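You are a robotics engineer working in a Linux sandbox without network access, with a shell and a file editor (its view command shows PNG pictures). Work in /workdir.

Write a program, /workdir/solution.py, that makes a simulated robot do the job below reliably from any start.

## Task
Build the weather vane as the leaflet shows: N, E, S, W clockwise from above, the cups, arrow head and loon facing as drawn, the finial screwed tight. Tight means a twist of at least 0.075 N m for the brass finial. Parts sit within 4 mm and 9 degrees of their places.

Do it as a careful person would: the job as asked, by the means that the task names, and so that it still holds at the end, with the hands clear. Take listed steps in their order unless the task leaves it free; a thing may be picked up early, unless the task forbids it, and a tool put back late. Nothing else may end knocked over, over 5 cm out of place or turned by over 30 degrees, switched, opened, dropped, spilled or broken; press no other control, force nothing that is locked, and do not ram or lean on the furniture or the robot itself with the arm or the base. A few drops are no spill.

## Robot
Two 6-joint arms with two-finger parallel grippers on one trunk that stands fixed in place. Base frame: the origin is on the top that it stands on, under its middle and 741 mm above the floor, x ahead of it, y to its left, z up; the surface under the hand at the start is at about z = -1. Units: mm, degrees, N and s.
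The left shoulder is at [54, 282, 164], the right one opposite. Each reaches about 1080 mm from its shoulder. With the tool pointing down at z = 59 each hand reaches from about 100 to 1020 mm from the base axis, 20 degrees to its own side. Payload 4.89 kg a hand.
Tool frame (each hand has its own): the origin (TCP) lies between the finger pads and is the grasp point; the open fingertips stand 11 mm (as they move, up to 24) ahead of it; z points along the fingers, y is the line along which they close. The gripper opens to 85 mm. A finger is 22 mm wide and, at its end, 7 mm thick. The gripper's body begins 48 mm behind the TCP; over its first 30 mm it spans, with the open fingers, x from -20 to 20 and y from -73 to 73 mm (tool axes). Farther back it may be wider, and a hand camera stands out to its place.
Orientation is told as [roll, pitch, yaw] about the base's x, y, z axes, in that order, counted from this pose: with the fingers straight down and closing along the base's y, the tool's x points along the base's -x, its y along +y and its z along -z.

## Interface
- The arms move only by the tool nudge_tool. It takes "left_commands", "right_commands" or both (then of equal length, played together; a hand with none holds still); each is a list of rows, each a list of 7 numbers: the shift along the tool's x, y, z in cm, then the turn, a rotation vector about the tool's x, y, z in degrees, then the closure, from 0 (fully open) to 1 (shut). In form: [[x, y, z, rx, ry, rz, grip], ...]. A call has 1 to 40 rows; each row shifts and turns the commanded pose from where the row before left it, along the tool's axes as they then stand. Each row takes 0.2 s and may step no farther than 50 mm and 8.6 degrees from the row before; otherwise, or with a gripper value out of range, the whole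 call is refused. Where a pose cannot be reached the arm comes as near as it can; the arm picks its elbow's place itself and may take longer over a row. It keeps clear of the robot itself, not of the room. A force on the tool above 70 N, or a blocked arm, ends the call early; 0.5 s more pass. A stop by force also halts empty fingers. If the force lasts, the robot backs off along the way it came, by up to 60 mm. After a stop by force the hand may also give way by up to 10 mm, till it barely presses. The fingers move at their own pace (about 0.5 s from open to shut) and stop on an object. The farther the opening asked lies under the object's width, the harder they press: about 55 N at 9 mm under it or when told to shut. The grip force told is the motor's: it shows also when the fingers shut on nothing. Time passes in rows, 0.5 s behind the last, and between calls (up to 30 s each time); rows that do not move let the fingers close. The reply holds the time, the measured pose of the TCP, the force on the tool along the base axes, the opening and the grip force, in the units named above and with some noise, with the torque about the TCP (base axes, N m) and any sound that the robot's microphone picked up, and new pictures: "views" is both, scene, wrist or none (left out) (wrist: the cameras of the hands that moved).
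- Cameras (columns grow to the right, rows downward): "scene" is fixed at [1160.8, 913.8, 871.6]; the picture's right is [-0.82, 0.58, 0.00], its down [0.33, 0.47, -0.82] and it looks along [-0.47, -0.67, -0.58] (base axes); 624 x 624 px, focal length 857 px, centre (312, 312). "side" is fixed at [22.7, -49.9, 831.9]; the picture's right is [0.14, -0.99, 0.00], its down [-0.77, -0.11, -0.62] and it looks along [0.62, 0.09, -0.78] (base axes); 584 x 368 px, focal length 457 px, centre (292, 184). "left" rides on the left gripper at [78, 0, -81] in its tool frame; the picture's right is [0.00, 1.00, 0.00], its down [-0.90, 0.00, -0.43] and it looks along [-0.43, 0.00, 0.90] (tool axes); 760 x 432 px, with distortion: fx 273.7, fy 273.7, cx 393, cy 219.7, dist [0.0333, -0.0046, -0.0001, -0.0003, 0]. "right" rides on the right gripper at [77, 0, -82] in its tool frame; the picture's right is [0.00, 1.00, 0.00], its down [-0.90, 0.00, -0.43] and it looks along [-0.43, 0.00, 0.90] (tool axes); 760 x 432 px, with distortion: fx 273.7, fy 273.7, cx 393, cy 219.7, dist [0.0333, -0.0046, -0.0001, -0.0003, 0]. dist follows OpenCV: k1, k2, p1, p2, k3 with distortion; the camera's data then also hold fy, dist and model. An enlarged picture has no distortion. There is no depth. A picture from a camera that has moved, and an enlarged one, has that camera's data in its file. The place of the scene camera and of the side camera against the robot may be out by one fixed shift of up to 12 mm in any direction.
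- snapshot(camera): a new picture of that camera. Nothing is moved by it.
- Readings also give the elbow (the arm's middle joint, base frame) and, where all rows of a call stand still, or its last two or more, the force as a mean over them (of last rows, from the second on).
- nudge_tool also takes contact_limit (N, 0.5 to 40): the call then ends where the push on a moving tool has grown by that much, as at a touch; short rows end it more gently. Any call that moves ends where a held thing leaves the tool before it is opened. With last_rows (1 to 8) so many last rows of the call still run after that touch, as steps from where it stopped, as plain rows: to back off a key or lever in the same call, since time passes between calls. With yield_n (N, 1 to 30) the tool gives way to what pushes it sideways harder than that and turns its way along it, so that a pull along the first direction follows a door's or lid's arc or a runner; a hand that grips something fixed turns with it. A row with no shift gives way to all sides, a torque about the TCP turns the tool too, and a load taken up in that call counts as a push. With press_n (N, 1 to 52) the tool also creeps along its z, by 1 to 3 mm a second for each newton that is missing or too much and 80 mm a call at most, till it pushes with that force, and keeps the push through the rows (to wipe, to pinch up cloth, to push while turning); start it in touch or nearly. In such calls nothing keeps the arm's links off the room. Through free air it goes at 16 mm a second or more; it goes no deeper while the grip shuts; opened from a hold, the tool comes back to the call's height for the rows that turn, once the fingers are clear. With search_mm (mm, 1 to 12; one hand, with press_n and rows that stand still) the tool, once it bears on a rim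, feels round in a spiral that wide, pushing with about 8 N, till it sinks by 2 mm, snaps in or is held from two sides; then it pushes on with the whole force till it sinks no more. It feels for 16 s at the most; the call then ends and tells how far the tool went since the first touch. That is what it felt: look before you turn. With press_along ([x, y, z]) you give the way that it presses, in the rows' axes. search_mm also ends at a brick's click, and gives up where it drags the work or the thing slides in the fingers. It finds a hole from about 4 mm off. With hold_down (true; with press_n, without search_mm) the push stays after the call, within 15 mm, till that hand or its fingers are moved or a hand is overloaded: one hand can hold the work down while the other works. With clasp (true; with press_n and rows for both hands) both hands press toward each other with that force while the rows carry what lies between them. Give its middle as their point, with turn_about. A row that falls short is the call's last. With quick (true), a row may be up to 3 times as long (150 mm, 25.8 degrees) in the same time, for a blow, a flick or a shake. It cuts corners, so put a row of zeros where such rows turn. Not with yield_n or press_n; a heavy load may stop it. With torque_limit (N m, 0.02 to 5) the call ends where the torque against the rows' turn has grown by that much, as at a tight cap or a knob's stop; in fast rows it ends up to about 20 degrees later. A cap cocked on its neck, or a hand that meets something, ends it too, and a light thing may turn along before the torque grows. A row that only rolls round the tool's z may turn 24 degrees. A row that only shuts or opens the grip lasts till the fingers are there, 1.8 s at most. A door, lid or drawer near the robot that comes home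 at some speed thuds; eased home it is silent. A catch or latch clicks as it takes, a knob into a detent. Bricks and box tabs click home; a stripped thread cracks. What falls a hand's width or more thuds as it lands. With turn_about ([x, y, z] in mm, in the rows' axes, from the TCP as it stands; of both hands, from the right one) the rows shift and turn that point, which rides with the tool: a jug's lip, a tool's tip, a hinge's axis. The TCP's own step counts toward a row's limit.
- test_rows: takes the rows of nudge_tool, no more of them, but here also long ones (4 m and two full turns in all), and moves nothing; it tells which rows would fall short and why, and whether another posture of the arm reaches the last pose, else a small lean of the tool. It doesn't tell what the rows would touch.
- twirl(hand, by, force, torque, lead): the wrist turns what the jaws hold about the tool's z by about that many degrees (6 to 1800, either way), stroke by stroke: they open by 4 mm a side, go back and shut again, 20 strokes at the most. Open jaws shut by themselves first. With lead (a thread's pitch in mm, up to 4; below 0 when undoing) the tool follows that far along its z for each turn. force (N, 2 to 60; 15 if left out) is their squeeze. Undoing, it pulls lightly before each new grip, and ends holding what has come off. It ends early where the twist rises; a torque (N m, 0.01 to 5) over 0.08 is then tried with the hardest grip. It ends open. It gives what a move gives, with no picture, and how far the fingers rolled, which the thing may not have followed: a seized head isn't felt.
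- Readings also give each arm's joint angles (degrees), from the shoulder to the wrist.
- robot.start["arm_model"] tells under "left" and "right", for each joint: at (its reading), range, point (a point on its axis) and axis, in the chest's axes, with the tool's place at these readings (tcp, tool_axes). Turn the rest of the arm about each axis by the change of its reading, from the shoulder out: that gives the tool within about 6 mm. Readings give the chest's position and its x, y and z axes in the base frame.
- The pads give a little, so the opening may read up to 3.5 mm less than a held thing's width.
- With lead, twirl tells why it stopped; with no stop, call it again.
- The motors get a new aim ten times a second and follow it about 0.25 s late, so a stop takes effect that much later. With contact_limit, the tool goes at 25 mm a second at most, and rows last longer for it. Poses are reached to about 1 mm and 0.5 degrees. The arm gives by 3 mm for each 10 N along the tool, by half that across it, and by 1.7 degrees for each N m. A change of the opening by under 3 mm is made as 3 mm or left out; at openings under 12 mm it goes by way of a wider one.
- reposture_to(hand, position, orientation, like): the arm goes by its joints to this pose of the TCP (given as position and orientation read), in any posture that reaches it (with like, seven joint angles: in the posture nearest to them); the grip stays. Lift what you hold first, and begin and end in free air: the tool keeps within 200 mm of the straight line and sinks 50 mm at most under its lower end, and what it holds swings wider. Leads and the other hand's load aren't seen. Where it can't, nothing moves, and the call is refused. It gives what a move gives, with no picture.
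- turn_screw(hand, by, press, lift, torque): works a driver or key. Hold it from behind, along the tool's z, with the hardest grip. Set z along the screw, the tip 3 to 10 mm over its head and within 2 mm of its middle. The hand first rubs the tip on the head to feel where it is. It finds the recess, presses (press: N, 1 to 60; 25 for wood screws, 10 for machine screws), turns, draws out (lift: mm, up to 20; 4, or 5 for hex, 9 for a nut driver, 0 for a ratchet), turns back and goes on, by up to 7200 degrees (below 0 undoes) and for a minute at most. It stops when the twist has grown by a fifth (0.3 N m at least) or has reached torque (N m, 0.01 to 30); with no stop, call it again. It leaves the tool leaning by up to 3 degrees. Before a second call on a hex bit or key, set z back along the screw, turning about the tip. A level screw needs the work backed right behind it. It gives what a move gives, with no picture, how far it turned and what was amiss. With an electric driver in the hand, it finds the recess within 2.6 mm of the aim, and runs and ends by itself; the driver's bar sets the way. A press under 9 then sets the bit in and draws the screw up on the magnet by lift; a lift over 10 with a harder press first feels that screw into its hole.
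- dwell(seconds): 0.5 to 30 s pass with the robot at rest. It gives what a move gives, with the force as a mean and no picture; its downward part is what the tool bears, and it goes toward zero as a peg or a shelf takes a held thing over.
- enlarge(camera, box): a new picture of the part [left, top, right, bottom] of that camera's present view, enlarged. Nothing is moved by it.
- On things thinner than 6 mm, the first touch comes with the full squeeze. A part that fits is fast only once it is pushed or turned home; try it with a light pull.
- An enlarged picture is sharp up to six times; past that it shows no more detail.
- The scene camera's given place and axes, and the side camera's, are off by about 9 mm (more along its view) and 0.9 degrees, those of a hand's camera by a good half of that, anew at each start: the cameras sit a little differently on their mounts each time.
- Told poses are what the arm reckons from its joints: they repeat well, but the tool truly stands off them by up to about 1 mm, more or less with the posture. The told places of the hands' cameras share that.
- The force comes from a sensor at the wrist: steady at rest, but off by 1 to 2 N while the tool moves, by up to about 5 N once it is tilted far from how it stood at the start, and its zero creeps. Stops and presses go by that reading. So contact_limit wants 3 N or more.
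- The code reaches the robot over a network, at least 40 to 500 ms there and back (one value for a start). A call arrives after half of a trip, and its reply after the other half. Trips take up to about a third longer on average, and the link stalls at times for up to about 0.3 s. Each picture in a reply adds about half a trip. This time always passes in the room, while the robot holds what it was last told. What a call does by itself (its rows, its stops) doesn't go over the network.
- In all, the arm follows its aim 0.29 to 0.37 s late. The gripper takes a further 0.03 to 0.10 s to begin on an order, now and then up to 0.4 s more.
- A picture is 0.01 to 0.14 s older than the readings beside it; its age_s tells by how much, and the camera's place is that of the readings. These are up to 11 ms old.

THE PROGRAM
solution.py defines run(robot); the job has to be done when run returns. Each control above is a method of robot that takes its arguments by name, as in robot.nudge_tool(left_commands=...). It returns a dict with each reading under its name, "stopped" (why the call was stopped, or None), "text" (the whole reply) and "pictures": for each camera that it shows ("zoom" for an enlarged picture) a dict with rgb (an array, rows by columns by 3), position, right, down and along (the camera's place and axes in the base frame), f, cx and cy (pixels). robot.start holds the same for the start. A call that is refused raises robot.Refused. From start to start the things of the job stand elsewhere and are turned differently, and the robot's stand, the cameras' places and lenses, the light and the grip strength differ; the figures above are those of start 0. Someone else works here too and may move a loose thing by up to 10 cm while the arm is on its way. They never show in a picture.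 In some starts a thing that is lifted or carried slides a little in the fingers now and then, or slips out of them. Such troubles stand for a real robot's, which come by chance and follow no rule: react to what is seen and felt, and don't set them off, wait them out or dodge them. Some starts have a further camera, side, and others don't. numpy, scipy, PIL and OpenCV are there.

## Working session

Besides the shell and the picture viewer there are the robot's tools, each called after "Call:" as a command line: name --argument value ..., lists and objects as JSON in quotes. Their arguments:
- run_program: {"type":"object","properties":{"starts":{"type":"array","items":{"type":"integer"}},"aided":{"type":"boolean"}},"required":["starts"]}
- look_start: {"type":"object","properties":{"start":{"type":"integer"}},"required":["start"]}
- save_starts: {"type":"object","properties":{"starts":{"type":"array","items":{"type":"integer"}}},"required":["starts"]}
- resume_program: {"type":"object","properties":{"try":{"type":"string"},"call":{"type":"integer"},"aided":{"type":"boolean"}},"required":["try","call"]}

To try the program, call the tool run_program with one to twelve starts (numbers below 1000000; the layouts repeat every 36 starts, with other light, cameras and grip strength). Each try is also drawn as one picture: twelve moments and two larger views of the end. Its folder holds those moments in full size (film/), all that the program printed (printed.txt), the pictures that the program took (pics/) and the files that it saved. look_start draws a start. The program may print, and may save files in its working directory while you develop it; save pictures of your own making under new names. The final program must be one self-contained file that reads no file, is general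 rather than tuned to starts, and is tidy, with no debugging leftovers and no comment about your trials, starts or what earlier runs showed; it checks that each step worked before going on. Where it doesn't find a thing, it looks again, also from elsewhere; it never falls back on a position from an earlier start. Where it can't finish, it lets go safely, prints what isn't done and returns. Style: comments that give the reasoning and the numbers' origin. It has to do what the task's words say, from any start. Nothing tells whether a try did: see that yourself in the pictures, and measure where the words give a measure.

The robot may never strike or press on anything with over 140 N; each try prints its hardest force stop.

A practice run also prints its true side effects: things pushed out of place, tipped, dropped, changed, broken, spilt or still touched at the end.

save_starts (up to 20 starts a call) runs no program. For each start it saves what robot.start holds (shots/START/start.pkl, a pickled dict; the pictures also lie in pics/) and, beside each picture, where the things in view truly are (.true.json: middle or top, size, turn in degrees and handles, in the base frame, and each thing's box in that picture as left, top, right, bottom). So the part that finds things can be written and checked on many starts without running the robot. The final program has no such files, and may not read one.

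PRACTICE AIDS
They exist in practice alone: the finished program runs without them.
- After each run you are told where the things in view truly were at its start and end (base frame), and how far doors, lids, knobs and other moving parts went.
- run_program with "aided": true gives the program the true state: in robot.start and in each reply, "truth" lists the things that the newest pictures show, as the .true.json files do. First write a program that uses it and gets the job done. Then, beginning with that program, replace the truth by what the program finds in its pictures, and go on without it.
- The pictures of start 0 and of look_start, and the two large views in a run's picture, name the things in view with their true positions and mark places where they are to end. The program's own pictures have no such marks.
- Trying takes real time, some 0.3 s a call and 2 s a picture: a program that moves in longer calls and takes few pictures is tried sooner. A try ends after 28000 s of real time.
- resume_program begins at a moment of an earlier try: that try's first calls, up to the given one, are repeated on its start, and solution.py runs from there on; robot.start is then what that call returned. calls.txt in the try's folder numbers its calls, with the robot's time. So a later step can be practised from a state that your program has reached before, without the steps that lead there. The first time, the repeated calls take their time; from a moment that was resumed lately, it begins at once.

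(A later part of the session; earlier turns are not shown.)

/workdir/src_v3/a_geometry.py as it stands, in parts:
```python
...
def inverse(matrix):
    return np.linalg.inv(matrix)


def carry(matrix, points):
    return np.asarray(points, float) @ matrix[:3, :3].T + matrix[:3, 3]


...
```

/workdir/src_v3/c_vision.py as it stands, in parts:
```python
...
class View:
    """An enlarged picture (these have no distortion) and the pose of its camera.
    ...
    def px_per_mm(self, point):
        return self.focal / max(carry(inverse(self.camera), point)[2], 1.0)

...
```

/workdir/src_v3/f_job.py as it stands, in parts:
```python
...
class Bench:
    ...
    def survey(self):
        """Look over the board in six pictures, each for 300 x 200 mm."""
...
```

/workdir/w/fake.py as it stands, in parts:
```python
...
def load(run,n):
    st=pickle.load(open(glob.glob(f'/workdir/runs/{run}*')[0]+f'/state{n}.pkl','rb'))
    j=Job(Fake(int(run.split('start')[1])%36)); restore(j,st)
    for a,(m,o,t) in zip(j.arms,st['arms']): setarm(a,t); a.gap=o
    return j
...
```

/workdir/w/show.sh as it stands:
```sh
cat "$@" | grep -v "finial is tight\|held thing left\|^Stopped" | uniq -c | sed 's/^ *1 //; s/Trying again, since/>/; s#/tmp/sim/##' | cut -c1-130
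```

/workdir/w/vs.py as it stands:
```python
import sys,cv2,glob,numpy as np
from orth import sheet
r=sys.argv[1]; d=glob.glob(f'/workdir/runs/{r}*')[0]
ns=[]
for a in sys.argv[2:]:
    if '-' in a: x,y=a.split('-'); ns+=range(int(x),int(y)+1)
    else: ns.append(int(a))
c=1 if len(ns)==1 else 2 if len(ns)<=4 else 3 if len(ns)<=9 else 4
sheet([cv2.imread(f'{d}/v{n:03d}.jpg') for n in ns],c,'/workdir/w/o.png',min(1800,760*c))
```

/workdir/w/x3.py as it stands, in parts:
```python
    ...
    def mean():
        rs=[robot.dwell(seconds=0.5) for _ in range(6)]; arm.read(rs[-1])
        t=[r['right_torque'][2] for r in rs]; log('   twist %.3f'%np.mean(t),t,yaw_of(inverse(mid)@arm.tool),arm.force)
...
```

```bash
cd /workdir; cut -c1-190 runs/024_start57/log.txt | sed -n 1,150p | grep -v "^found\|^letter"
```

```text
leaflet 0.96 (335.1 114.5 8.3 |-0.0 -0.2 79.3) #1
cal [0.93, 0.92, 0.9, 0.87, 0.93] [481.95 -43.91 7.62 78.62 0.95 1.25 -1.09 -0.03 0.08 -0.34 -0.32]
leaflet 0.78 (327.5 124.4 2.6 |0.0 0.0 79.6) #2
cal [0.94, 0.91, 0.88, 0.95, 0.93] [481.85 -43.67 7.69 78.52 0.95 -6.22 -0.07 -1.52 0.38 0.13 0.17]
scene 0.92 (-2.9 -11.0 17.7 |0.0 0.6 0.2) #3
== call 76 t 124.00 cpu 26.54 wall 112.50
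  seek E [[-361.0, -123.0] [-282.0, -73.0] [-240.0, -147.0] [-370.0, 76.0] [-414.0, -246.0]] #7
  identify E [0.81 0.00] (-368.7 -153.4 13.1 |0.1 0.1 -0.3) #8
  identify E [0.81 0.00] (-368.7 -153.4 13.1 |0.1 0.1 -0.3) #9
  seek W [[-81.0, -20.0] [-16.0, 88.0] [-82.0, 37.0] [-3.0, -113.0] [-72.0, 95.0] [-95.0, 97.0] [54.0, 128.0] [-151.0, 39.0] [-147.0, 115.0] [176.0, -74.0]] #10
  seek W [[-80.0, -18.0] [-0.0, 88.0] [-81.0, 38.0] [45.0, 116.0] [-87.0, 95.0] [-153.0, 41.0] [132.0, 116.0] [55.0, 171.0] [174.0, -73.0] [-154.0, 112.0] [110.0, 169.0]] #11
  identify W [0.57] (72.5 191.4 14.4 |-75.9 71.6 -81.1) #12
  identify W [0.57] (72.5 191.4 14.4 |-75.9 71.6 -81.1) #13
  identify W [0.56] (89.4 199.2 26.0 |-17.7 9.7 -6.8) #14
  identify W [0.56] (89.4 199.2 26.0 |-17.7 9.7 -6.8) #15
  identify W [0.58] (101.2 197.0 34.4 |75.2 80.2 -121.2) #16
  identify W [0.58] (101.2 197.0 34.4 |75.2 80.2 -121.2) #17
  identify W [0.60] (85.5 194.1 12.6 |-16.6 7.0 -4.3) #18
  identify W [0.60] (85.5 194.1 12.6 |-16.6 7.0 -4.3) #19
  seek W [[-75.0, -20.0] [-21.0, 90.0] [-163.0, 118.0] [-95.0, 219.0] [-158.0, 222.0]] #20
  seek W [[-6.0, 88.0] [139.0, 123.0] [235.0, 176.0]] #21
  identify W [0.55] (243.4 201.1 25.8 |-56.3 80.6 -60.8) #22
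  identify W [0.55] (243.4 201.1 25.8 |-56.3 80.6 -60.8) #23
  identify W [0.58] (221.4 208.9 43.0 |-73.0 69.3 -76.0) #24
  identify W [0.58] (221.4 208.9 43.0 |-73.0 69.3 -76.0) #25
  seek W [[-80.0, -19.0] [-191.0, -11.0] [-109.0, -213.0] [12.0, -261.0] [-37.0, -269.0] [-239.0, -149.0]] #26
  seek W [[-35.0, -112.0] [167.0, -127.0] [114.0, -212.0] [118.0, -282.0] [266.0, -156.0] [161.0, -281.0] [265.0, -257.0] [296.0, -260.0]] #27
  seek W [[-195.0, -13.0] [-232.0, 44.0] [-364.0, 60.0] [-248.0, 277.0] [-370.0, -63.0] [-367.0, 78.0] [-336.0, 251.0] [-370.0, 251.0] [-437.0, 142.0] [-419.0, 245.0] [-513.0, 226.0]] #28
  identify W [0.81] (-368.8 76.6 13.0 |-0.2 0.2 0.3) #29
  identify W [0.81] (-368.8 76.6 13.0 |-0.2 0.2 0.3) #30
plan skirt right tilts 50.00 50.00 cam 0.77 width 28.58 pinch [-4.0, 0.0, 19.12]
  close 0.97 (0.4 -0.9 0.1 |0.0 0.0 -0.1) #31
  shut 26.20 28.58 (0.3 -0.2 -0.4 |-0.1 0.1 0.1) [-0.2, -1.1, 2.1]
  track foot 0.86 (-0.2 -0.0 0.0 |0.0 0.0 -0.1) #32
  held 0.97 (0.4 -0.1 0.5 |0.0 0.0 0.5) 26.20 #33
  side 0.63 0.95 #34
  free 0.96 0.97 (0.8 -0.3 0.4 |0.3 -0.5 -0.1)
  down 195.04 (0.2 -0.4 194.6 |-0.1 -0.2 -0.4) [-0.3, -1.4, 1.4] 26.20
   stop: touch
  down 5 (0.1 -0.2 33.8 |-0.3 -0.6 -0.7) [2.1, 1.4, 0.5] 26.20
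!! the skirt caught 34 mm over its place
== call 369 t 892.40 cpu 331.07 wall 936.22
  track foot 0.88 (0.2 -0.0 0.0 |0.0 0.0 1.8) #35
  held 0.97 (-0.4 0.1 -0.5 |0.0 -0.1 0.0) 26.20 #36
  side 0.62 0.96 #37
  free 0.97 0.97 (0.1 0.0 -0.9 |0.1 0.0 0.2)
  down 195.04 (0.2 -0.1 194.2 |-0.0 0.3 0.4) [-0.4, -1.5, 1.7] 26.20
   stop: touch
  down 5 (0.7 -0.4 50.4 |-0.1 0.4 0.4) [1.0, -2.9, 2.1] 26.20
!! the skirt caught 50 mm over its place
== call 385 t 924.00 cpu 331.98 wall 971.00
  held 0.98 (0.5 -0.4 0.5 |0.0 -0.0 0.0) 26.20 #38
  side 0.67 0.93 #39
  free 0.95 0.96 (0.4 -0.4 0.9 |-0.1 -0.5 0.5)
  down 6.50 (-0.1 -0.5 5.8 |-0.3 0.1 -0.1) [-0.3, -1.5, 1.7] 26.20
  down 5 (-0.1 -0.5 5.8 |-0.3 0.1 -0.1) [-0.3, -1.5, 1.7] 26.20
  down -1.50 (0.2 -0.4 -0.4 |-0.0 -0.1 -0.1) [-0.1, -1.6, 4.9] 26.20
  track skirt 0.96 (0.2 -0.3 0.1 |0.1 0.0 -0.1) #40
plan skirt right tilts 50.09 50.00 cam 0.77 width 28.58 pinch [-4.0, 0.0, 19.12]
  close 0.97 (0.2 -0.2 0.0 |-0.0 0.0 -0.0) #41
  shut 27.00 28.58 (0.4 0.6 0.0 |0.4 0.0 0.1) [0.0, -1.2, 2.2]
  track foot 0.89 (-0.0 0.2 -0.0 |0.0 0.0 1.2) #42
  held 0.98 (-0.1 0.2 0.0 |-0.0 -0.0 -0.2) 27.00 #43
  side 0.62 0.96 #44
  free 0.97 0.97 (0.2 0.2 -0.2 |-0.1 0.0 0.0)
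  down 195.04 (0.3 -0.1 195.2 |0.3 0.1 -0.0) [-0.2, -1.6, 1.7] 27.00
  down 5 (0.9 -0.1 7.2 |0.3 0.2 0.0) [-1.9, -4.7, 2.7] 27.00
   stop: touch
  down -1.50 (1.0 -0.3 -0.0 |0.3 0.1 0.1) [-0.7, -3.0, 2.8] 27.00
  track skirt 0.98 (0.6 -0.1 0.5 |-0.2 0.3 -0.4) #45
== call 424 t 997.00 cpu 338.81 wall 1050.68
plan large ball right tilts 50.00 50.00 cam 0.77 width 45.73 pinch [0.0, 0.0, 8.55]
  close 0.95 (0.7 -0.5 -0.0 |-0.0 0.0 0.8) #46
  shut 44.80 45.73 (0.6 0.6 -0.4 |-0.1 0.1 0.2) [-1.0, -2.0, 2.3]
  track foot 0.90 (0.3 -0.0 -0.0 |0.0 0.0 -2.8) #47
  held 0.90 (0.1 0.3 0.2 |0.0 -0.1 0.3) 44.80 #48
  side 0.60 0.97 #49
  free 0.93 0.93 (0.7 0.0 -0.0 |0.3 0.6 1.3)
  down 175.98 (-0.8 -0.1 176.8 |0.1 0.2 0.1) [-0.2, -1.3, 1.7] 44.80
  down 5 (-0.3 -1.2 5.1 |-0.1 0.0 0.1) [-3.6, -0.1, 3.0] 44.80
   stop: touch
  down -1.50 (-0.4 -1.1 0.5 |-0.2 0.1 0.2) [-1.3, -1.5, 3.5] 44.80
  track large ball 0.89 (-0.4 -1.1 0.2 |-0.2 0.1 -0.7) #50
== call 454 t 1049.10 cpu 343.74 wall 1106.65
plan cross right tilts 50.00 50.00 cam 0.77 width 43.07 pinch [-7.0, 0.0, 17.47]
  close 0.89 (-0.4 -1.1 0.0 |-0.0 -0.0 0.0) #51
  shut 43.30 43.07 (-0.1 -0.3 -0.2 |0.0 0.0 0.1) [0.6, -1.1, 2.6]
  track foot 0.93 (-0.4 -0.1 -0.0 |0.0 0.0 -0.3) #52
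  held 0.87 (-0.4 -0.4 -0.2 |-0.0 -0.1 0.1) 43.30 #53
  side 0.71 0.95 #54
  free 0.91 0.89 (0.1 -0.7 -0.3 |-0.1 -0.1 -0.0)
  down 139.78 (-0.2 -0.6 139.5 |0.2 -0.0 0.2) [-1.1, -1.3, 0.8] 43.30
  down 5 (0.4 -0.3 6.7 |0.1 -0.1 0.1) [-0.3, -3.3, 3.1] 43.30
   stop: touch
  down -1.50 (0.2 -0.5 0.3 |0.1 -0.1 0.1) [-1.2, -1.6, 3.0] 43.30
  track cross 0.93 (0.4 -0.2 0.3 |0.3 -0.2 0.3) #55
== call 481 t 1093.30 cpu 345.61 wall 1156.89
plan N right tilts 0.00 0.32 cam 0.00 width 5.72 pinch [0.0, 0.0, 11.3]
  close 0.86 (-0.5 -0.8 0.0 |0.0 -0.0 0.1) #56
  shut 5.70 5.72 (0.2 0.2 0.1 |-0.1 0.1 -0.1) [0.2, 0.2, 0.0]
  track foot 0.86 (0.3 -0.3 -0.0 |-0.0 -0.0 0.2) #57
  track cross 0.86 (-0.3 0.8 -0.4 |-0.3 0.5 -0.2) #58
  held 0.87 (0.4 -0.0 0.3 |0.0 0.2 0.8) 5.70 #59
  side 0.36 0.89 #60
  free 0.88 0.88 (0.7 -0.1 0.0 |0.3 0.6 1.2)
  down 5.91 (-0.1 0.1 6.0 |-0.1 -0.3 0.1) [-0.6, 0.0, 0.1] 5.70
  down 5 (-0.1 0.1 6.0 |-0.1 -0.3 0.1) [-0.6, 0.0, 0.1] 5.70
  down -1.50 (0.4 -0.2 -1.5 |-0.1 -0.3 0.1) [0.0, -0.2, 0.3] 5.70
  track cross 0.90 (0.2 -0.5 0.5 |-0.1 -0.2 -0.1) #61
  track N 0.88 (0.6 -0.1 0.2 |0.0 -0.4 0.5) #62
== call 513 t 1136.00 cpu 347.26 wall 1208.75
plan E right tilts 0.17 0.16 cam -0.00 width 5.72 pinch [-0.0, 0.0, 11.3]
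  close 0.87 (-0.0 0.0 0.0 |-0.0 0.0 0.4) #63
  shut 5.70 5.72 (0.2 -0.7 0.7 |0.1 -0.2 0.3) [0.0, -0.4, -0.1]
   stop: stopped in row 5 (right hand): the held thing left the tool; the comma
!! the right arm was stopped: stopped in row 5 (right hand): the held thing left the tool; the commanded pose is now the measured one
== call 527 t 1157.60 cpu 348.14 wall 1230.70
!! lost at (-262.1 -102.7 85.5 |-0.1 0.2 0.1)
  seek E [[-283.0, -72.0] [-294.0, -208.0] [-403.0, -132.0] [-238.0, -253.0] [-410.0, -58.0] [-305.0, -253.0] [-413.0, 3.0]] #64
  identify E [0.77] (-370.9 -152.8 15.8 |0.8 -21.0 0.1) #65
  identify E [0.77] (-370.9 -152.8 15.8 |0.8 -21.0 0.1) #66
plan E right tilts 16.02 5.14 cam 0.28 width 5.72 pinch [0.0, 0.0, 11.3]
  close 0.87 (-0.4 0.0 0.2 |-0.3 -0.0 -0.8) #67
  shut 5.70 5.72 (-0.4 -0.1 -0.4 |0.0 0.1 -0.3) [-0.8, -1.4, -0.4]
!! sound heard thud
   stop: stopped in row 15 (right hand): the held thing left the tool; the comm
!! the right arm was stopped: stopped in row 15 (right hand): the held thing left the tool; the commanded pose is now the measured one
== call 563 t 1240.20 cpu 376.14 wall 1312.43
!! lost at (-206.8 -97.8 249.2 |0.6 -13.3 -0.8)
  seek E [[-285.0, -70.0] [-233.0, -206.0] [-252.0, 17.0] [-117.0, 4.0] [-359.0, -105.0] [-182.0, -249.0] [-254.0, -250.0] [-364.0, -38.0]] #68
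```

```bash
cd /workdir/w && sh show.sh /tmp/sweepA.txt /tmp/sweepB.txt /tmp/sweepM.txt
```

```text
== 8_0 OK calls 724 t 1097 cpu 144
== 16_0 OK calls 725 t 1077 cpu 134
== 19_0 FAIL ['ring', 'bar', 'loon', 'arrow', 'finial'] calls 463 t 682 cpu 824
> the ring is no longer where it was.
      6 > there is no way to grasp the ring.
Not fitted: ring, bar, loon, arrow, finial.
== 18_0 OK calls 741 t 1111 cpu 137
== 19_0 FAIL ['ring', 'bar', 'loon', 'arrow', 'finial', 'leaflet'] calls 438 t 633 cpu 153
> the ring is no longer where it was.
    ~~~~~~~~~~~~~^^^^^^
  File "/workdir/src/f_job.py", line 400, in identify
    for view, _ in sights * bool(score): log("  identify", part.name, [fit[1] for fit in fits], inverse(self.board) @ place, view,
                                         ~~~^^^^^^^^^^^^^^^^^^^^^^^^^^^^^^^^^^^^^^^^^^^^^^^^^^^^^^^^^^^^^^^^^^^^^^^^^^^^^^^^^^^^^^
  File "/workdir/src/z_dev.py", line 22, in log
    pickle.dump(({k:x for k,x in v.__dict__.items() if k!='_edges'},poses),open('v%03d.pkl'%_n[0],'wb'))
                                                                           ~~~~^^^^^^^^^^^^^^^^^^^^^^^^
FileNotFoundError: [Errno 2] No such file or directory: 'v096.pkl'
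== 20_0 OK calls 759 t 1145 cpu 146
== 21_0 FAIL ['ring', 'bar', 'loon', 'arrow', 'finial'] calls 461 t 673 cpu 685
> the ring is no longer where it was.
      6 > there is no way to grasp the ring.
Not fitted: ring, bar, loon, arrow, finial.
== 22_0 OK calls 722 t 1090 cpu 105
== 23_0 OK calls 730 t 1106 cpu 120
== 24_0 OK calls 753 t 1138 cpu 178
== 25_0 OK calls 755 t 1150 cpu 132
== 26_0 OK calls 764 t 1164 cpu 130
== 27_0 OK calls 729 t 1099 cpu 126
== 28_0 OK calls 726 t 1106 cpu 118
== 29_0 OK calls 717 t 1076 cpu 120
== 0_5 OK calls 748 t 1122 cpu 121
   moved large ball (-186.3 -162.7 0.0 |0.0 0.0 -19.2)
   slide W (-3.8 -0.0 3.0 |0.0 1.7 0.0)
   moved rotor (177.9 52.6 0.0 |0.0 0.0 -118.3)
   slide rotor (0.1 -0.0 1.5 |0.0 -5.7 0.0)
   slide small ball (3.4 -0.0 0.7 |0.0 9.2 0.0)
   slide arrow (5.5 0.0 -2.2 |0.0 1.8 0.0)
> the large ball is no longer where it was.
> the rotor is no longer where it was.
== 1_5 FAIL ['ring', 'bar', 'loon', 'arrow', 'finial'] calls 503 t 744 cpu 200
   slide S (1.4 -0.0 2.4 |0.0 -11.0 0.0)
   slide W (0.1 -0.0 2.5 |0.0 -2.0 0.0)
   moved loon (324.1 -137.4 14.1 |0.0 0.0 31.1)
   HIT left hand loon 2.44
      2 > the S has slid too far in the fingers.
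> the ring is no longer where it was.
      6 > there is no way to grasp the ring.
Not fitted: ring, bar, loon, arrow, finial.
== 2_5 FAIL ['ring', 'bar', 'loon', 'arrow', 'finial'] calls 1336 t 2106 cpu 684
   moved large ball (-135.5 -159.8 0.0 |0.0 0.0 -0.6)
   slide large ball (-3.3 0.0 -0.4 |0.0 2.9 0.0)
   slide N (0.6 0.0 0.7 |0.0 9.4 0.0)
   slide sleeve (-3.2 -0.0 1.9 |0.0 0.7 0.0)
   moved small ball (146.7 -97.6 0.0 |0.0 0.0 29.2)
   slide rotor (-1.2 0.0 2.8 |0.0 16.7 0.0)
   moved cup (370.2 -52.1 13.9 |0.0 0.0 12.0)
> the large ball is no longer where it was.
      2 > the large ball has slid too far in the fingers.
> the cup is no longer where it was.
> the small ball is no longer where it was.
> the ring is no longer where it was.
      3 > the ring is not to be seen.
      3 > there is no way to grasp the ring.
Not fitted: ring, bar, loon, arrow, finial.
```

View /workdir/runs/024_start38/film.png

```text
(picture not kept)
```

```bash
cd /workdir && grep "^found\|^letter" runs/024_start57/log.txt | cut -c1-120; sed -n '150,165p' runs/024_start57/log.txt | cut -c1-160; ls runs/024_start57 | grep state; cd w; python3 vs.py 024_start57 4-7 68-70
```

```text
found bar 0.91 (-0.3 -152.6 -0.0 |-0.0 -0.0 -0.0)
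found cross 0.87 (-191.8 39.1 0.0 |0.0 -0.0 -45.0)
found rotor 0.89 (201.6 53.8 0.0 |0.0 0.0 29.8)
found loon 0.91 (316.5 -152.9 13.5 |-0.0 0.0 -0.2)
found sleeve 0.98 (-259.1 -71.6 -0.0 |0.0 -0.0 -79.1)
found small ball 0.97 (192.1 -66.8 -0.0 |-0.0 -0.0 -74.5)
found skirt 0.95 (-278.2 -143.1 -0.0 |0.0 0.0 -82.1)
found large ball 0.94 (-192.1 -143.4 -0.0 |0.0 -0.0 -86.1)
found ring 0.96 (278.6 -67.1 7.6 |0.0 -0.0 -78.8)
found cup 0.92 (373.9 -67.1 13.5 |-0.0 -0.0 -0.4)
found cup 0.92 (373.8 77.0 13.5 |-0.0 -0.0 -0.9)
found cup 0.92 (373.5 5.4 13.5 |-0.0 -0.0 -0.4)
found arrow 0.90 (192.1 -152.3 13.5 |-0.0 0.0 -0.7)
found finial 0.88 (-133.9 -81.0 0.0 |0.0 0.0 -78.8)
found N 0.69 (-368.0 1.3 13.5 |-0.0 -0.0 -0.4)
found E 0.69 (-369.1 -76.3 13.5 |-0.0 -0.0 -179.2)
found S 0.56 (-365.5 83.6 13.5 |0.0 -0.0 173.0)
letter [0.84 0.53 0.43 0.41] #4
letter [0.39 0.69 0.89 0.34] #5
letter [0.42 0.32 0.35 0.44] #6
  seek E [[-285.0, -70.0] [-233.0, -206.0] [-252.0, 17.0] [-117.0, 4.0] [-359.0, -105.0] [-182.0, -249.0] [-254.0, -250.0] [-364.0, -38.0]] #68
  identify E [0.86] (-369.1 -101.6 8.2 |-97.4 -1.8 71.7) #69
  identify E [0.86] (-369.1 -101.6 8.2 |-97.4 -1.8 71.7) #70
plan E right
plan E right
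plan E right
plan E right
plan E right
plan E right
plan E right
plan E right
plan E right
!! there is no way to grasp the E
== call 600 t 1336.00 cpu 430.74 wall 1422.49
plan E right
plan E right
state00.pkl
state00_369.pkl
state00_385.pkl
state01.pkl
state02.pkl
state03.pkl
state04.pkl
state04_527.pkl
state04_563.pkl
state04_600.pkl
state04_601.pkl
state04_602.pkl
state04_603.pkl
state04_604.pkl
state04_605.pkl
```

View /workdir/w/o.png

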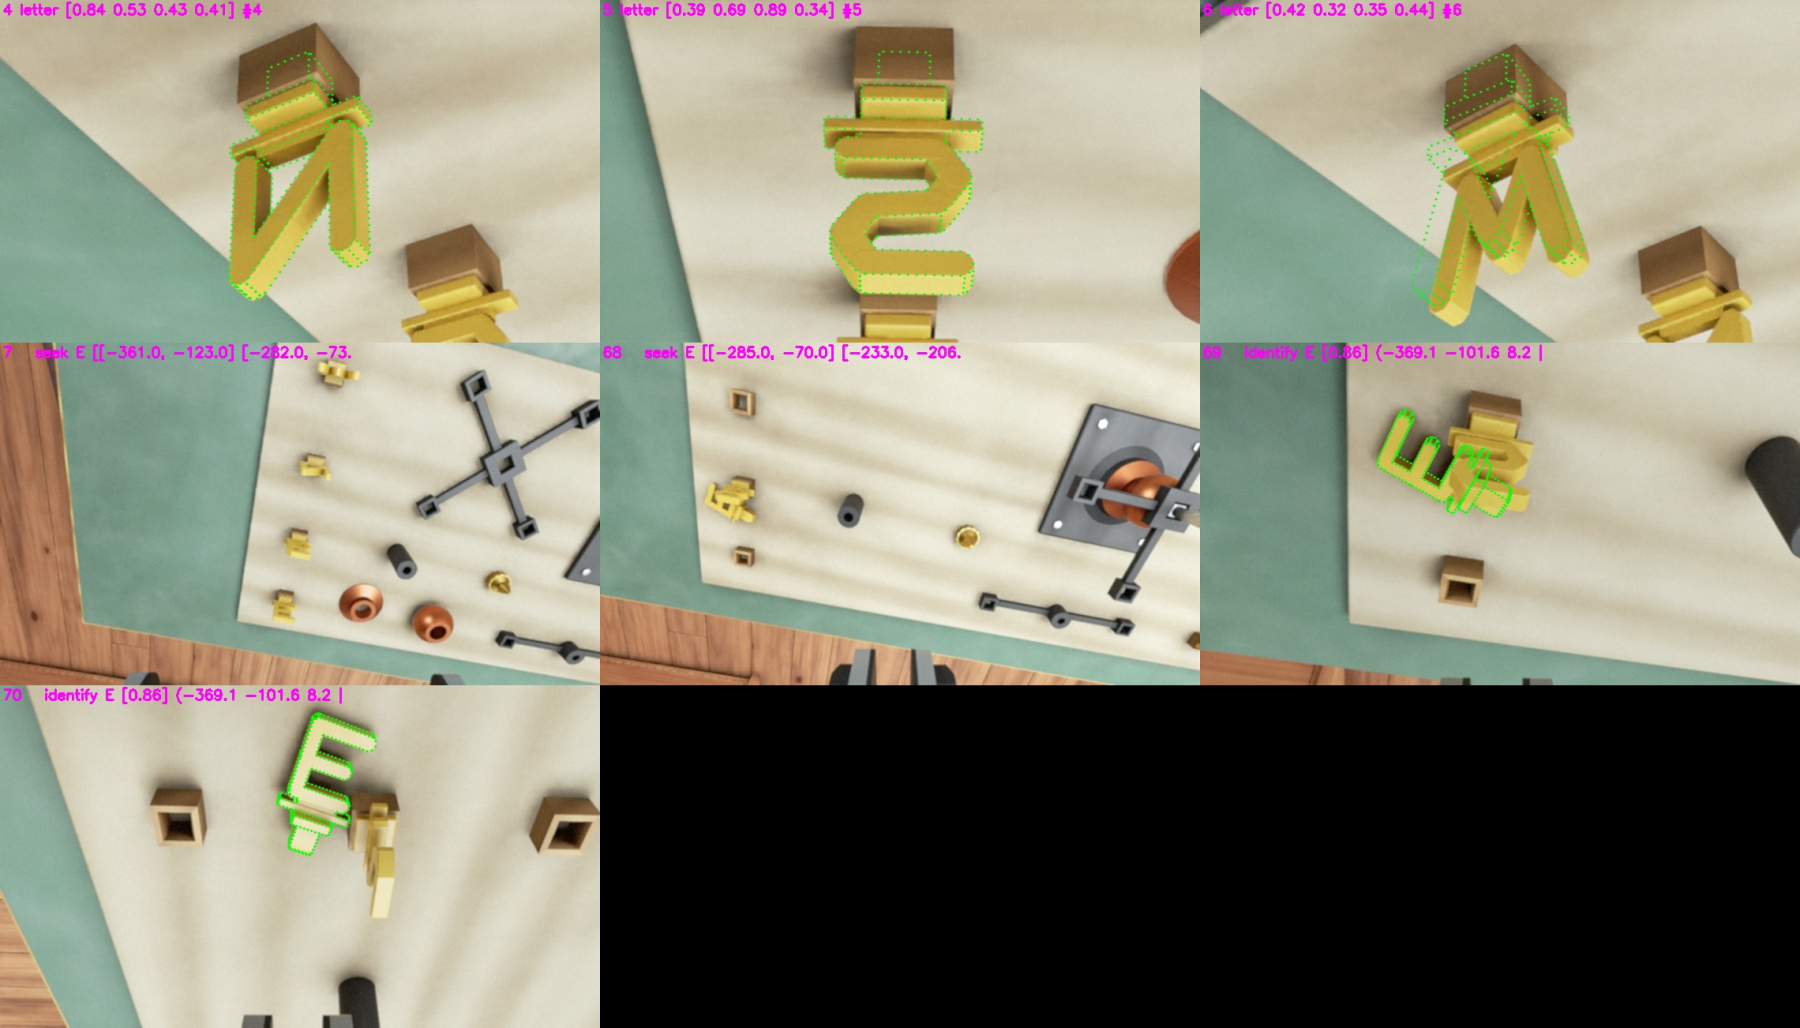

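```bash
cd /workdir/w && pkill -f sim.py; cat dev.py t20.py | head -60; grep "^found [NESW] \|^letter" ../runs/02[134]*/log.txt | cut -c1-110
```

```text
import sys, pickle, glob
sys.path.insert(0,'/workdir/w')
for f in sorted(glob.glob('/workdir/src/[a-z]_*.py')): exec(compile(open(f).read(),f,'exec'))
def log(*a): print(' '.join(_fmt(x) for x in a if not isinstance(x,(View,Shape))))
def dump(*a): pass
from orth import orth, ld, sheet
np.set_printoptions(precision=2,suppress=True,linewidth=200)
def draw(view,items,k=1,crop=False,name=''):
    im=cv2.resize(view.rgb[:,:,::-1],None,fx=k,fy=k,interpolation=cv2.INTER_CUBIC); im=(255*(im/255.)**0.75).astype('u1')
    allp=[]
    for it in items:
        o=Outline(view,it[0],it[1],it[2] if len(it)>2 else (),most=3000)
        for p in o.pixels: cv2.circle(im,tuple(int(v) for v in np.round(((p+.5)*k-.5)*8)),8,(0,255,0),-1,cv2.LINE_AA,3)
        allp.append(o.pixels)
    if crop:
        p=np.vstack(allp)*k
        if len(p):
            lo=np.maximum(p.min(0)-20,0).astype(int); hi=(p.max(0)+20).astype(int); im=im[lo[1]:hi[1],lo[0]:hi[0]].copy()
    cv2.putText(im,name,(3,14),0,.5,(255,0,255),2)
    return im
def fixed(pic,D):
    c=camera_pose(pic)@D; p=dict(pic); p.update(position=c[:3,3],right=c[:3,0],down=c[:3,1],along=c[:3,2]); return p
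fmt=_fmt
from dev import *
import re
def getview(d,n):
    v,p=pickle.load(open(f'{d}/v{n:03d}.pkl','rb')); V=View.__new__(View); V.__dict__.update(v); V._edges={}; return V,p
if __name__=='__main__':
  for run in sys.argv[1:]:
    d=glob.glob(f'/workdir/runs/{run}*')[0]; st=pickle.load(open(sorted(glob.glob(d+'/state*.pkl'))[0],'rb')); s=st['scale']
    D={x.name:x for x in designs()}
    for l in open(d+'/log.txt'):
        m=re.match(r'plan (.*) (left|right) tilts.*pinch (.*)',l)
        if m: name,side,pinch=m[1],m[2],eval(m[3])
        m=re.match(r'  held (\S+) .*\) (\S+) #(\d+)',l)
        if m:
            V,p=getview(d,int(m[3])); place=p[-1]; tool=V.told@inverse(st['mount'][side=='left']); sh=Shape(D[name].solids,D[name].rims,s)
            frame=tool@pose(pinch); sights=[(V,[(fingers_shape(round(float(m[2]))),tool)])]; out=[]
            for shifts,turns in (([0],(0,8,-8)),((0,8,-8),(0,12,-12,24,-24))):
                starts=[frame@pose((x,0,z),(0,t,0))@inverse(frame)@place for x,z,t in product(shifts,shifts,turns)]
                sl,b=best_fit(sights,sh,starts,(4,1,4,1.5,8,3),narrowing(6),frame); out.append('%.2f '%b+fmt(inverse(frame)@sl@inverse(place)@frame))
            print('%-10s'%name,m[1],*out,m[3])
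../runs/021_start38/log.txt:found E 0.73 (-376.3 -155.9 13.8 |-0.0 -0.0 -0.3)
../runs/021_start38/log.txt:found N 0.71 (-375.6 0.3 13.8 |0.0 -0.0 0.7)
../runs/021_start38/log.txt:found S 0.71 (-376.4 -77.7 13.8 |0.0 0.0 -0.7)
../runs/021_start38/log.txt:found W 0.67 (-375.7 78.4 13.8 |0.0 -0.0 0.6)
../runs/021_start48/log.txt:found S 0.80 (-376.5 -77.5 13.8 |-0.0 -0.0 1.2)
../runs/021_start48/log.txt:found N 0.78 (-376.5 1.0 13.8 |0.0 0.0 -1.6)
../runs/021_start48/log.txt:found W 0.77 (-376.4 78.9 13.8 |-0.0 0.0 -0.0)
../runs/021_start48/log.txt:found E 0.77 (-376.1 -155.5 13.8 |-0.0 0.0 1.5)
../runs/021_start48/log.txt:letter [0.86 0.49 0.35 0.38] #3
../runs/021_start48/log.txt:letter [0.49 0.89 0.67 0.35] #4
../runs/021_start48/log.txt:letter [0.38 0.70 0.89 0.33] #5
../runs/021_start48/log.txt:letter [0.44 0.38 0.37 0.84] #6
../runs/021_start57/log.txt:found N 0.73 (-369.0 1.4 13.5 |0.0 -0.0 5.0)
../runs/021_start57/log.txt:found E 0.73 (-369.2 -153.1 13.5 |-0.0 0.0 -1.0)
../runs/021_start57/log.txt:found S 0.71 (-369.2 -76.6 13.5 |0.0 0.0 -1.1)
../runs/021_start57/log.txt:found W 0.67 (-369.2 76.9 13.5 |0.0 -0.0 -0.4)
../runs/021_start57/log.txt:letter [0.88 0.52 0.35 0.41] #3
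../runs/021_start57/log.txt:letter [0.48 0.91 0.69 0.36] #4
../runs/021_start57/log.txt:letter [0.39 0.70 0.89 0.35] #5
../runs/021_start57/log.txt:letter [0.42 0.42 0.40 0.84] #6
../runs/021_start68/log.txt:found N 0.77 (-356.2 -0.0 13.1 |0.0 0.0 -2.7)
../runs/021_start68/log.txt:found W 0.76 (-355.9 73.8 13.1 |-0.0 -0.0 -0.3)
../runs/021_start68/log.txt:found S 0.75 (-356.1 -74.5 13.1 |-0.0 -0.0 -0.9)
../runs/021_start68/log.txt:found E 0.74 (-356.2 -148.5 13.1 |-0.0 -0.0 -0.5)
../runs/021_start68/log.txt:letter [0.89 0.50 0.35 0.39] #3
../runs/021_start68/log.txt:letter [0.52 0.92 0.70 0.38] #4
../runs/021_start68/log.txt:letter [0.40 0.70 0.90 0.36] #5
../runs/021_start68/log.txt:letter [0.46 0.40 0.39 0.85] #6
../runs/021_start68/log.txt:found W 0.57 (-338.4 -86.5 13.1 |-0.0 -0.0 -84.8)
../runs/021_start68/log.txt:letter [0.06] #39
../runs/021_start68/log.txt:found W 0.75 (-356.2 74.1 13.1 |0.0 -0.0 -0.2)
../runs/021_start68/log.txt:letter [0.86] #41
../runs/023_start57/log.txt:found N 0.70 (-368.7 0.6 13.5 |-0.0 -0.0 -0.9)
../runs/023_start57/log.txt:found E 0.70 (-368.9 -152.7 13.5 |-0.0 0.0 0.1)
../runs/023_start57/log.txt:found S 0.68 (-369.1 -76.1 13.5 |0.0 0.0 -1.8)
../runs/023_start57/log.txt:found W 0.58 (-366.7 83.2 13.5 |0.0 0.0 19.6)
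../runs/023_start57/log.txt:letter [0.84 0.52 0.41 0.41] #3
../runs/023_start57/log.txt:letter [0.47 0.91 0.68 0.36] #4
../runs/023_start57/log.txt:letter [0.38 0.70 0.90 0.35] #5
../runs/023_start57/log.txt:letter [0.25 0.22 0.26 0.38] #6
../runs/024_start38/log.txt:found W 0.77 (-375.7 78.4 13.8 |0.0 0.0 0.5)
../runs/024_start38/log.txt:found N 0.74 (-375.9 0.0 13.8 |0.0 0.0 -1.7)
../runs/024_start38/log.txt:found E 0.69 (-376.0 -78.1 13.8 |0.0 0.0 -0.9)
../runs/024_start38/log.txt:found S 0.57 (-375.6 -150.3 13.8 |-0.0 -0.0 -26.0)
../runs/024_start38/log.txt:letter [0.88 0.46 0.39 0.39] #4
../runs/024_start38/log.txt:letter [0.39 0.65 0.84 0.32] #5
../runs/024_start38/log.txt:letter [0.27 0.41 0.38 0.27] #6
../runs/024_start38/log.txt:letter [0.43 0.36 0.36 0.85] #7
../runs/024_start57/log.txt:found N 0.69 (-368.0 1.3 13.5 |-0.0 -0.0 -0.4)
../runs/024_start57/log.txt:found E 0.69 (-369.1 -76.3 13.5 |-0.0 -0.0 -179.2)
../runs/024_start57/log.txt:found S 0.56 (-365.5 83.6 13.5 |0.0 -0.0 173.0)
../runs/024_start57/log.txt:letter [0.84 0.53 0.43 0.41] #4
../runs/024_start57/log.txt:letter [0.39 0.69 0.89 0.34] #5
../runs/024_start57/log.txt:letter [0.42 0.32 0.35 0.44] #6
```

```bash
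cd /workdir && cut -c1-170 runs/024_start38/log.txt | grep -v "^found\|^letter\|stroke\|  down [0-9]" | sed -n '60,260p' | grep -v "track foot\|  side\|== call"
```

```text
  track cross 0.88 (0.3 -0.7 0.4 |-1.6 0.5 -0.1) #38
  held 0.84 (0.3 -0.2 0.1 |-0.2 -0.0 0.8) 6.10 #39
  free 0.82 0.81 (1.0 -0.2 -0.9 |-0.3 -1.0 1.0)
  down -1.50 (0.2 0.6 -1.7 |-0.1 0.4 0.0) [-0.5, -0.5, -0.7] 6.10
  track cross 0.89 (0.7 1.1 -1.1 |9.8 0.6 0.6) #41
  track E 0.88 (-0.2 0.4 -0.1 |0.0 0.4 0.1) #42
plan S right tilts 0.00 0.11 cam 0.00 width 5.84 pinch [0.0, 0.0, 11.3]
  close 0.86 (0.9 -0.9 0.0 |0.0 0.0 0.6) #43
  shut 6.10 5.84 (-0.4 0.2 -0.0 |-0.0 -0.0 -0.0) [0.3, -0.3, 0.0]
  track cross 0.90 (-0.9 0.1 -0.0 |0.5 -0.2 0.2) #45
  held 0.85 (-0.0 -0.1 -0.1 |-0.2 -0.0 0.5) 6.10 #46
  free 0.84 0.86 (-0.2 -0.0 0.0 |-0.5 -1.1 -0.0)
  down -1.50 (0.5 0.0 -1.3 |0.2 0.0 0.2) [0.2, -0.6, 0.3] 6.10
  track cross 0.94 (-0.0 -0.4 -0.2 |0.2 0.2 -0.1) #48
  track S 0.94 (0.0 -0.2 0.2 |0.1 -0.5 1.4) #49
plan W right tilts 0.00 0.61 cam 0.00 width 5.84 pinch [-0.0, 0.0, 11.3]
  close 0.88 (0.5 1.2 0.0 |-0.0 -0.0 -0.1) #50
  shut 6.10 5.84 (-0.6 0.5 0.8 |0.0 0.1 0.0) [-0.3, -0.4, -0.4]
  track cross 0.88 (0.2 0.5 0.3 |-0.6 0.1 0.0) #52
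  held 0.86 (-0.2 0.4 -0.1 |-0.1 0.0 0.4) 6.10 #53
  free 0.84 0.85 (-0.5 0.7 0.3 |-0.1 0.4 -0.7)
  down -1.50 (0.6 0.2 -2.2 |0.1 -0.2 -0.1) [-1.6, -3.2, 0.5] 6.10
  track cross 0.95 (-0.2 0.1 -0.3 |0.2 -0.4 -0.4) #55
  track W 0.89 (-0.0 -0.5 0.1 |0.1 -0.7 -0.1) #56
plan sleeve right tilts 30.00 30.01 cam 0.50 width 21.42 pinch [0.0, 0.0, 11.08]
  close 0.95 (-0.8 -0.3 0.0 |0.0 -0.0 0.7) #57
  shut 20.00 21.42 (-0.5 0.6 0.8 |0.3 0.2 -0.2) [-1.4, 0.1, 1.3]
  held 0.92 (0.5 0.5 0.1 |-0.0 -0.1 -0.2) 20.00 #59
  free 0.92 0.92 (0.7 0.4 -0.1 |0.1 0.2 0.3)
   stop: touch
  down -1.50 (-0.3 -0.0 0.5 |-0.0 0.1 -0.1) [-0.8, 0.3, 1.7] 20.00
  track sleeve 0.91 (-0.2 0.1 0.1 |-0.0 -0.2 0.0) #61
plan rotor left tilts 30.00 30.01 cam 0.50 width 23.37 pinch [0.0, 0.0, 17.48]
  close 0.95 (0.3 -0.2 0.0 |0.0 -0.0 0.0) #62
  shut 23.50 23.37 (0.1 0.8 -0.0 |-0.2 0.0 0.3) [0.2, -0.4, 0.7]
  held 0.95 (0.3 0.9 0.3 |-0.1 0.1 0.3) 23.50 #64
  free 0.92 0.92 (-0.2 1.1 0.9 |0.4 0.7 0.6)
   stop: touch
  down -1.50 (-0.4 -0.5 0.7 |-0.1 -0.0 0.3) [-0.1, 0.0, 0.5] 23.50
  track rotor 0.93 (0.2 -0.2 0.3 |-0.4 -0.7 0.3) #66
plan cup left tilts 0.00 0.81 cam -0.00 width 16.55 pinch [-0.0, 0.0, 11.27]
  close 0.95 (-0.6 -0.3 0.0 |-0.0 -0.0 -0.4) #67
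  shut 15.90 16.55 (-0.0 -0.2 0.4 |-0.2 0.1 0.1) [-0.4, 0.5, 0.7]
  track rotor 0.94 (0.1 0.2 0.7 |0.4 0.8 0.0) #69
  held 0.91 (0.1 -0.5 0.2 |0.1 -0.2 0.2) 15.90 #70
  free 0.91 0.89 (-0.1 -0.4 0.3 |0.2 -0.5 -0.1)
  down -1.50 (0.6 -0.3 -1.2 |0.1 0.3 -0.3) [-0.3, 0.7, 0.7] 15.90
  track rotor 0.95 (-0.1 -0.1 0.3 |0.1 1.0 -0.1) #72
  track cup 0.93 (0.6 -0.0 0.0 |-0.3 -0.1 -0.1) #73
plan cup left tilts 0.00 1.08 cam 0.00 width 16.55 pinch [0.0, 0.0, 11.27]
  close 0.92 (-0.7 -0.1 0.0 |-0.0 -0.0 -0.8) #74
  shut 15.90 16.55 (-0.1 -0.1 -0.2 |-0.3 -0.2 0.2) [0.0, 0.2, 0.6]
   stop: stopped in row 5 (left hand): the held thing left the tool; the comman
!! the left arm was stopped: stopped in row 5 (left hand): the held thing left the tool; the commanded pose is now the measured one
!! lost at (281.4 11.1 90.9 |-0.0 -0.4 9.6)
  seek cup [[295.0, -28.0] [337.0, -23.0] [354.0, 51.0] [250.0, -75.0] [330.0, -79.0] [285.0, 121.0] [418.0, -18.0] [241.0, -134.0] [166.0, -129.0] [220.0, -160.0]] #75
  identify cup [0.64] (320.6 -8.4 9.3 |80.0 10.3 38.5) #76
  identify cup [0.64] (320.6 -8.4 9.3 |80.0 10.3 38.5) #77
  identify cup [0.67] (339.8 -2.9 5.1 |-170.6 84.2 109.1) #78
  identify cup [0.67] (339.8 -2.9 5.1 |-170.6 84.2 109.1) #79
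plan cup left
plan cup left
plan cup left
plan cup left
plan cup left
plan cup left tilts 1.20 32.44 cam 0.01 width 16.55 pinch [0.0, 0.0, 17.77]
  close 0.38 (-0.0 0.4 -0.1 |-0.7 -0.0 -0.1) #80
!! the cup is no longer where it was
  seek cup [[336.0, -21.0] [356.0, 52.0] [384.0, 50.0] [331.0, -78.0] [349.0, -160.0] [414.0, -146.0] [281.0, -159.0] [222.0, -160.0]] #81
  identify cup [0.89] (337.8 -3.7 7.5 |75.5 -0.8 -7.2) #82
  identify cup [0.89] (337.8 -3.7 7.5 |75.5 -0.8 -7.2) #83
plan cup left
plan cup left tilts 40.50 34.18 cam 0.65 width 15.58 pinch [-7.0, 0.0, 21.29]
  close 0.88 (0.1 -0.1 0.4 |-0.0 -0.2 -0.1) #84
  shut 15.70 15.58 (0.2 0.3 0.1 |0.2 -0.2 0.2) [0.5, -0.7, 0.0]
  track rotor 0.85 (-1.1 -0.1 -0.1 |-0.1 -0.2 -0.0) #86
  held 0.79 (0.3 0.8 0.1 |-0.1 -0.0 0.5) 15.70 #87
  free 0.86 0.85 (0.1 0.6 0.4 |0.0 -0.4 1.0)
  down -1.50 (-0.1 -0.1 -2.7 |0.2 0.1 0.0) [-0.6, 1.0, -1.1] 15.70
  track rotor 0.88 (-0.2 -0.3 0.0 |-1.5 0.2 -0.2) #89
  track cup 0.93 (0.3 -0.2 0.3 |0.7 0.2 -0.5) #90
plan cup left tilts 0.00 1.76 cam 0.00 width 16.55 pinch [0.0, 0.0, 11.27]
  close 0.93 (-0.7 0.3 0.0 |-0.0 -0.0 -0.4) #91
  shut 16.50 16.55 (0.4 0.3 -0.4 |0.1 -0.1 -0.3) [-0.1, 0.0, 0.3]
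  track rotor 0.94 (1.0 0.2 -0.1 |-0.2 0.3 0.0) #93
  held 0.51 (0.2 -0.6 0.2 |-0.3 0.1 1.2) 16.50 #94
  free 0.59 0.87 (1.3 0.1 3.1 |0.8 -0.3 -0.1) !! slid #96
  down -1.50 (0.6 0.2 -1.5 |-0.0 -0.2 0.1) [-0.2, 0.2, 0.2] 16.50
  track rotor 0.85 (-0.0 -0.3 -0.0 |1.3 -1.8 6.5) #97
  track cup 0.92 (0.3 -0.1 0.0 |-0.5 -0.0 -4.5) #98
plan small ball left tilts 0.00 0.01 cam -0.00 width 31.16 pinch [-0.0, 0.0, 14.4]
  close 0.91 (-0.3 0.6 -0.0 |0.0 -0.0 2.4) #99
  shut 29.90 31.16 (-0.4 -0.0 0.3 |0.0 -0.2 0.2) [-0.1, 0.1, -0.1]
  held 0.92 (0.5 -0.0 0.7 |-0.1 0.2 0.1) 29.90 #101
  free 0.92 0.92 (0.4 -0.0 0.9 |-0.1 1.0 -0.1)
  down -1.50 (0.3 0.5 0.5 |-0.3 0.1 0.2) [0.0, 0.1, 3.6] 29.90
  track small ball 0.94 (-0.3 -0.2 0.4 |0.1 -0.1 0.2) #103
plan ring left tilts 0.00 0.01 cam -0.00 width 21.42 pinch [-0.0, 0.0, 21.08]
  close 0.92 (-0.3 0.9 0.0 |-0.0 0.0 0.2) #104
  shut 21.20 21.42 (0.0 -0.1 -0.5 |-0.1 0.2 -0.0) [-0.1, 0.2, -0.2]
  held 0.95 (-0.1 0.0 0.0 |-0.0 -0.2 0.1) 21.20 #106
  free 0.95 0.95 (-0.7 0.0 0.8 |-0.0 -1.3 -0.1)
  down -1.50 (0.6 0.3 0.7 |-0.3 0.2 -0.0) [-0.4, 0.5, 4.4] 21.20
  track ring 0.91 (0.6 0.5 0.2 |-1.1 0.4 1.1) #108
plan bar left tilts 10.00 10.01 cam 0.17 width 23.37 pinch [0.0, 0.0, 17.48]
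  close 0.93 (0.7 -1.1 0.0 |0.0 -0.0 0.1) #109
  shut 23.50 23.37 (0.0 -0.0 -0.2 |0.2 0.1 -0.4) [-0.3, 0.5, 0.0]
  held 0.53 (-0.3 0.2 -0.0 |0.1 -0.1 0.3) 23.20 #111
  free 0.51 0.92 (-0.6 0.4 0.7 |0.0 -0.4 4.0) !! slid #113
  down -1.50 (0.4 -0.3 1.4 |-0.0 -0.0 -0.0) [-0.1, 1.0, 3.8] 23.20
  track bar 0.94 (-0.3 -0.0 0.3 |0.2 0.3 -0.2) #114
plan loon left tilts 0.00 0.36 cam -0.00 width 4.87 pinch [-0.0, 0.0, 11.28]
  close 0.97 (-1.1 0.1 0.0 |0.0 -0.0 0.1) #115
  shut 4.90 4.87 (-0.0 -0.5 -0.1 |-0.2 0.2 -0.1) [0.3, 0.3, -0.3]
  track bar 0.96 (-0.3 0.6 0.3 |-0.2 -0.9 -0.3) #117
  held 0.91 (0.1 -0.7 0.0 |-0.1 -0.0 -0.2) 4.90 #118
  free 0.88 0.88 (-0.5 -0.6 0.2 |-0.2 0.3 -0.3)
  down -1.50 (0.3 0.1 -1.5 |-0.1 0.1 0.1) [-0.3, 0.1, -0.4] 4.90
  track bar 0.92 (0.5 0.0 0.8 |0.4 -2.6 -0.0) #120
  track loon 0.90 (-1.1 0.6 0.1 |0.1 0.8 0.2) #121
plan arrow left tilts 0.00 3.27 cam -0.00 width 5.84 pinch [-0.0, 0.0, 11.3]
  close 0.94 (-0.9 -0.1 -0.0 |-0.0 0.0 0.5) #122
  shut 6.10 5.84 (0.2 0.1 -0.1 |0.2 -0.3 0.4) [0.1, 0.3, -0.2]
  track bar 0.93 (0.2 -0.0 -0.1 |0.1 -0.1 -0.1) #124
  held 0.96 (0.1 0.5 0.1 |0.2 -0.0 -0.6) 6.10 #125
  free 0.91 0.91 (-0.6 0.5 0.7 |0.1 1.0 -0.3)
  down -1.50 (-0.1 -0.0 -1.2 |0.1 -0.7 -0.4) [1.0, 2.6, -0.4] 6.10
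  track bar 0.90 (-0.1 0.0 -0.1 |-0.6 2.3 -0.5) #127
  track arrow 0.98 (-0.7 0.1 -0.1 |0.2 1.5 -0.6) #128
plan finial right tilts 10.00 9.99 cam 0.17 width 23.76 pinch [-7.0, 0.0, 20.96]
  close 0.82 (0.3 0.1 0.0 |-0.0 0.0 -0.6) #129
  shut 24.90 23.76 (0.3 -0.5 0.3 |0.2 -0.1 0.1) [-0.6, 0.5, -0.3]
  held 0.88 (0.0 -0.5 0.3 |0.1 -0.1 0.1) 24.90 #131
  free 0.73 0.88 (-1.5 -0.5 1.9 |0.1 -0.1 -0.2) !! slid #133
   stop: touch
  track finial 0.88 (-0.5 -0.0 0.1 |0.1 0.0 -0.0) #134
   stop: stopped in row 3 (right hand): the torque grew by the amount asked; th
  step 0.07 [-1.1, -0.4, 4.3]
  step 0.07 [-1.4, -0.8, 4.3]
  step 0.07 [-1.3, -0.9, 3.9]
  step 0.08 [-1.3, -0.6, 3.8]
  step 0.07 [-1.4, -1.2, 4.5]
  step 0.07 [-1.1, -0.8, 4.2]
  step 0.07 [-1.2, -0.9, 3.5]
  step 0.06 [-1.5, -0.8, 3.9]
  step 0.07 [-2.0, -1.0, 4.5]
  step 0.18 [-1.4, -1.4, 4.0]
  track finial 0.85 (-0.1 -0.1 0.1 |0.2 0.2 0.8) #135
  track N 0.87 (-1.5 -0.7 -0.0 |0.2 -1.7 -0.4) #136
  track E 0.88 (1.4 0.4 -0.4 |-0.2 -0.1 0.3) #137
  track S 0.83 (-0.4 0.2 -0.1 |-1.1 0.4 -1.9) #138
  track W 0.83 (-0.1 -0.2 -0.1 |0.5 0.1 -0.2) #139
  track cup 0.92 (-0.5 -0.3 -0.1 |0.1 -0.5 -0.1) #140
  track cup 0.92 (-0.0 0.0 -0.2 |-0.6 0.1 0.1) #141
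  track cup 0.94 (-0.3 -0.2 -0.1 |0.3 -0.1 0.9) #142
  track loon 0.91 (1.1 -1.3 0.0 |0.2 0.0 -0.0) #143
  track arrow 0.90 (-1.0 0.1 -0.4 |-0.9 0.6 -0.9) #144
```

```bash
cd /workdir/w && cat > t40.py <<'EOF'
from dev import *
def mk(v):
    V=View.__new__(View); V.slack=.45; V.__dict__.update(v); V._edges={}; return V
ims=[]
for run in ('021_start57','024_start57'):
    tiles,board,scale=pickle.load(open(f'/workdir/runs/{run}/survey.pkl','rb'))[:3]
    for v,sp in tiles:
        V=mk(v); c=carry(inverse(board),sp.mean(0))
        if c[0]<-200: ims.append(V.rgb[:,:,::-1]); print(run,c,V.px_per_mm(sp.mean(0)),carry(inverse(board),V.camera[:3,3]))
cv2.imwrite('o.png',np.vstack([np.hstack([cv2.resize(i,(760,432)) for i in ims[k:k+2]]) for k in (0,2)]))
EOF
python3 t40.py
```

```text
021_start57 [-301.5 -121.     0. ] 1.1917013722846805 [-340.28   80.17  433.51]
021_start57 [-301.5   79.     0. ] 1.1860001105473998 [-337.99  280.92  433.3 ]
024_start57 [-301.5 -121.     0. ] 1.1587118879953997 [-339.54   81.76  434.07]
024_start57 [-301.5   79.     0. ] 0.9239463338183503 [-200.36  257.77  434.16]
```

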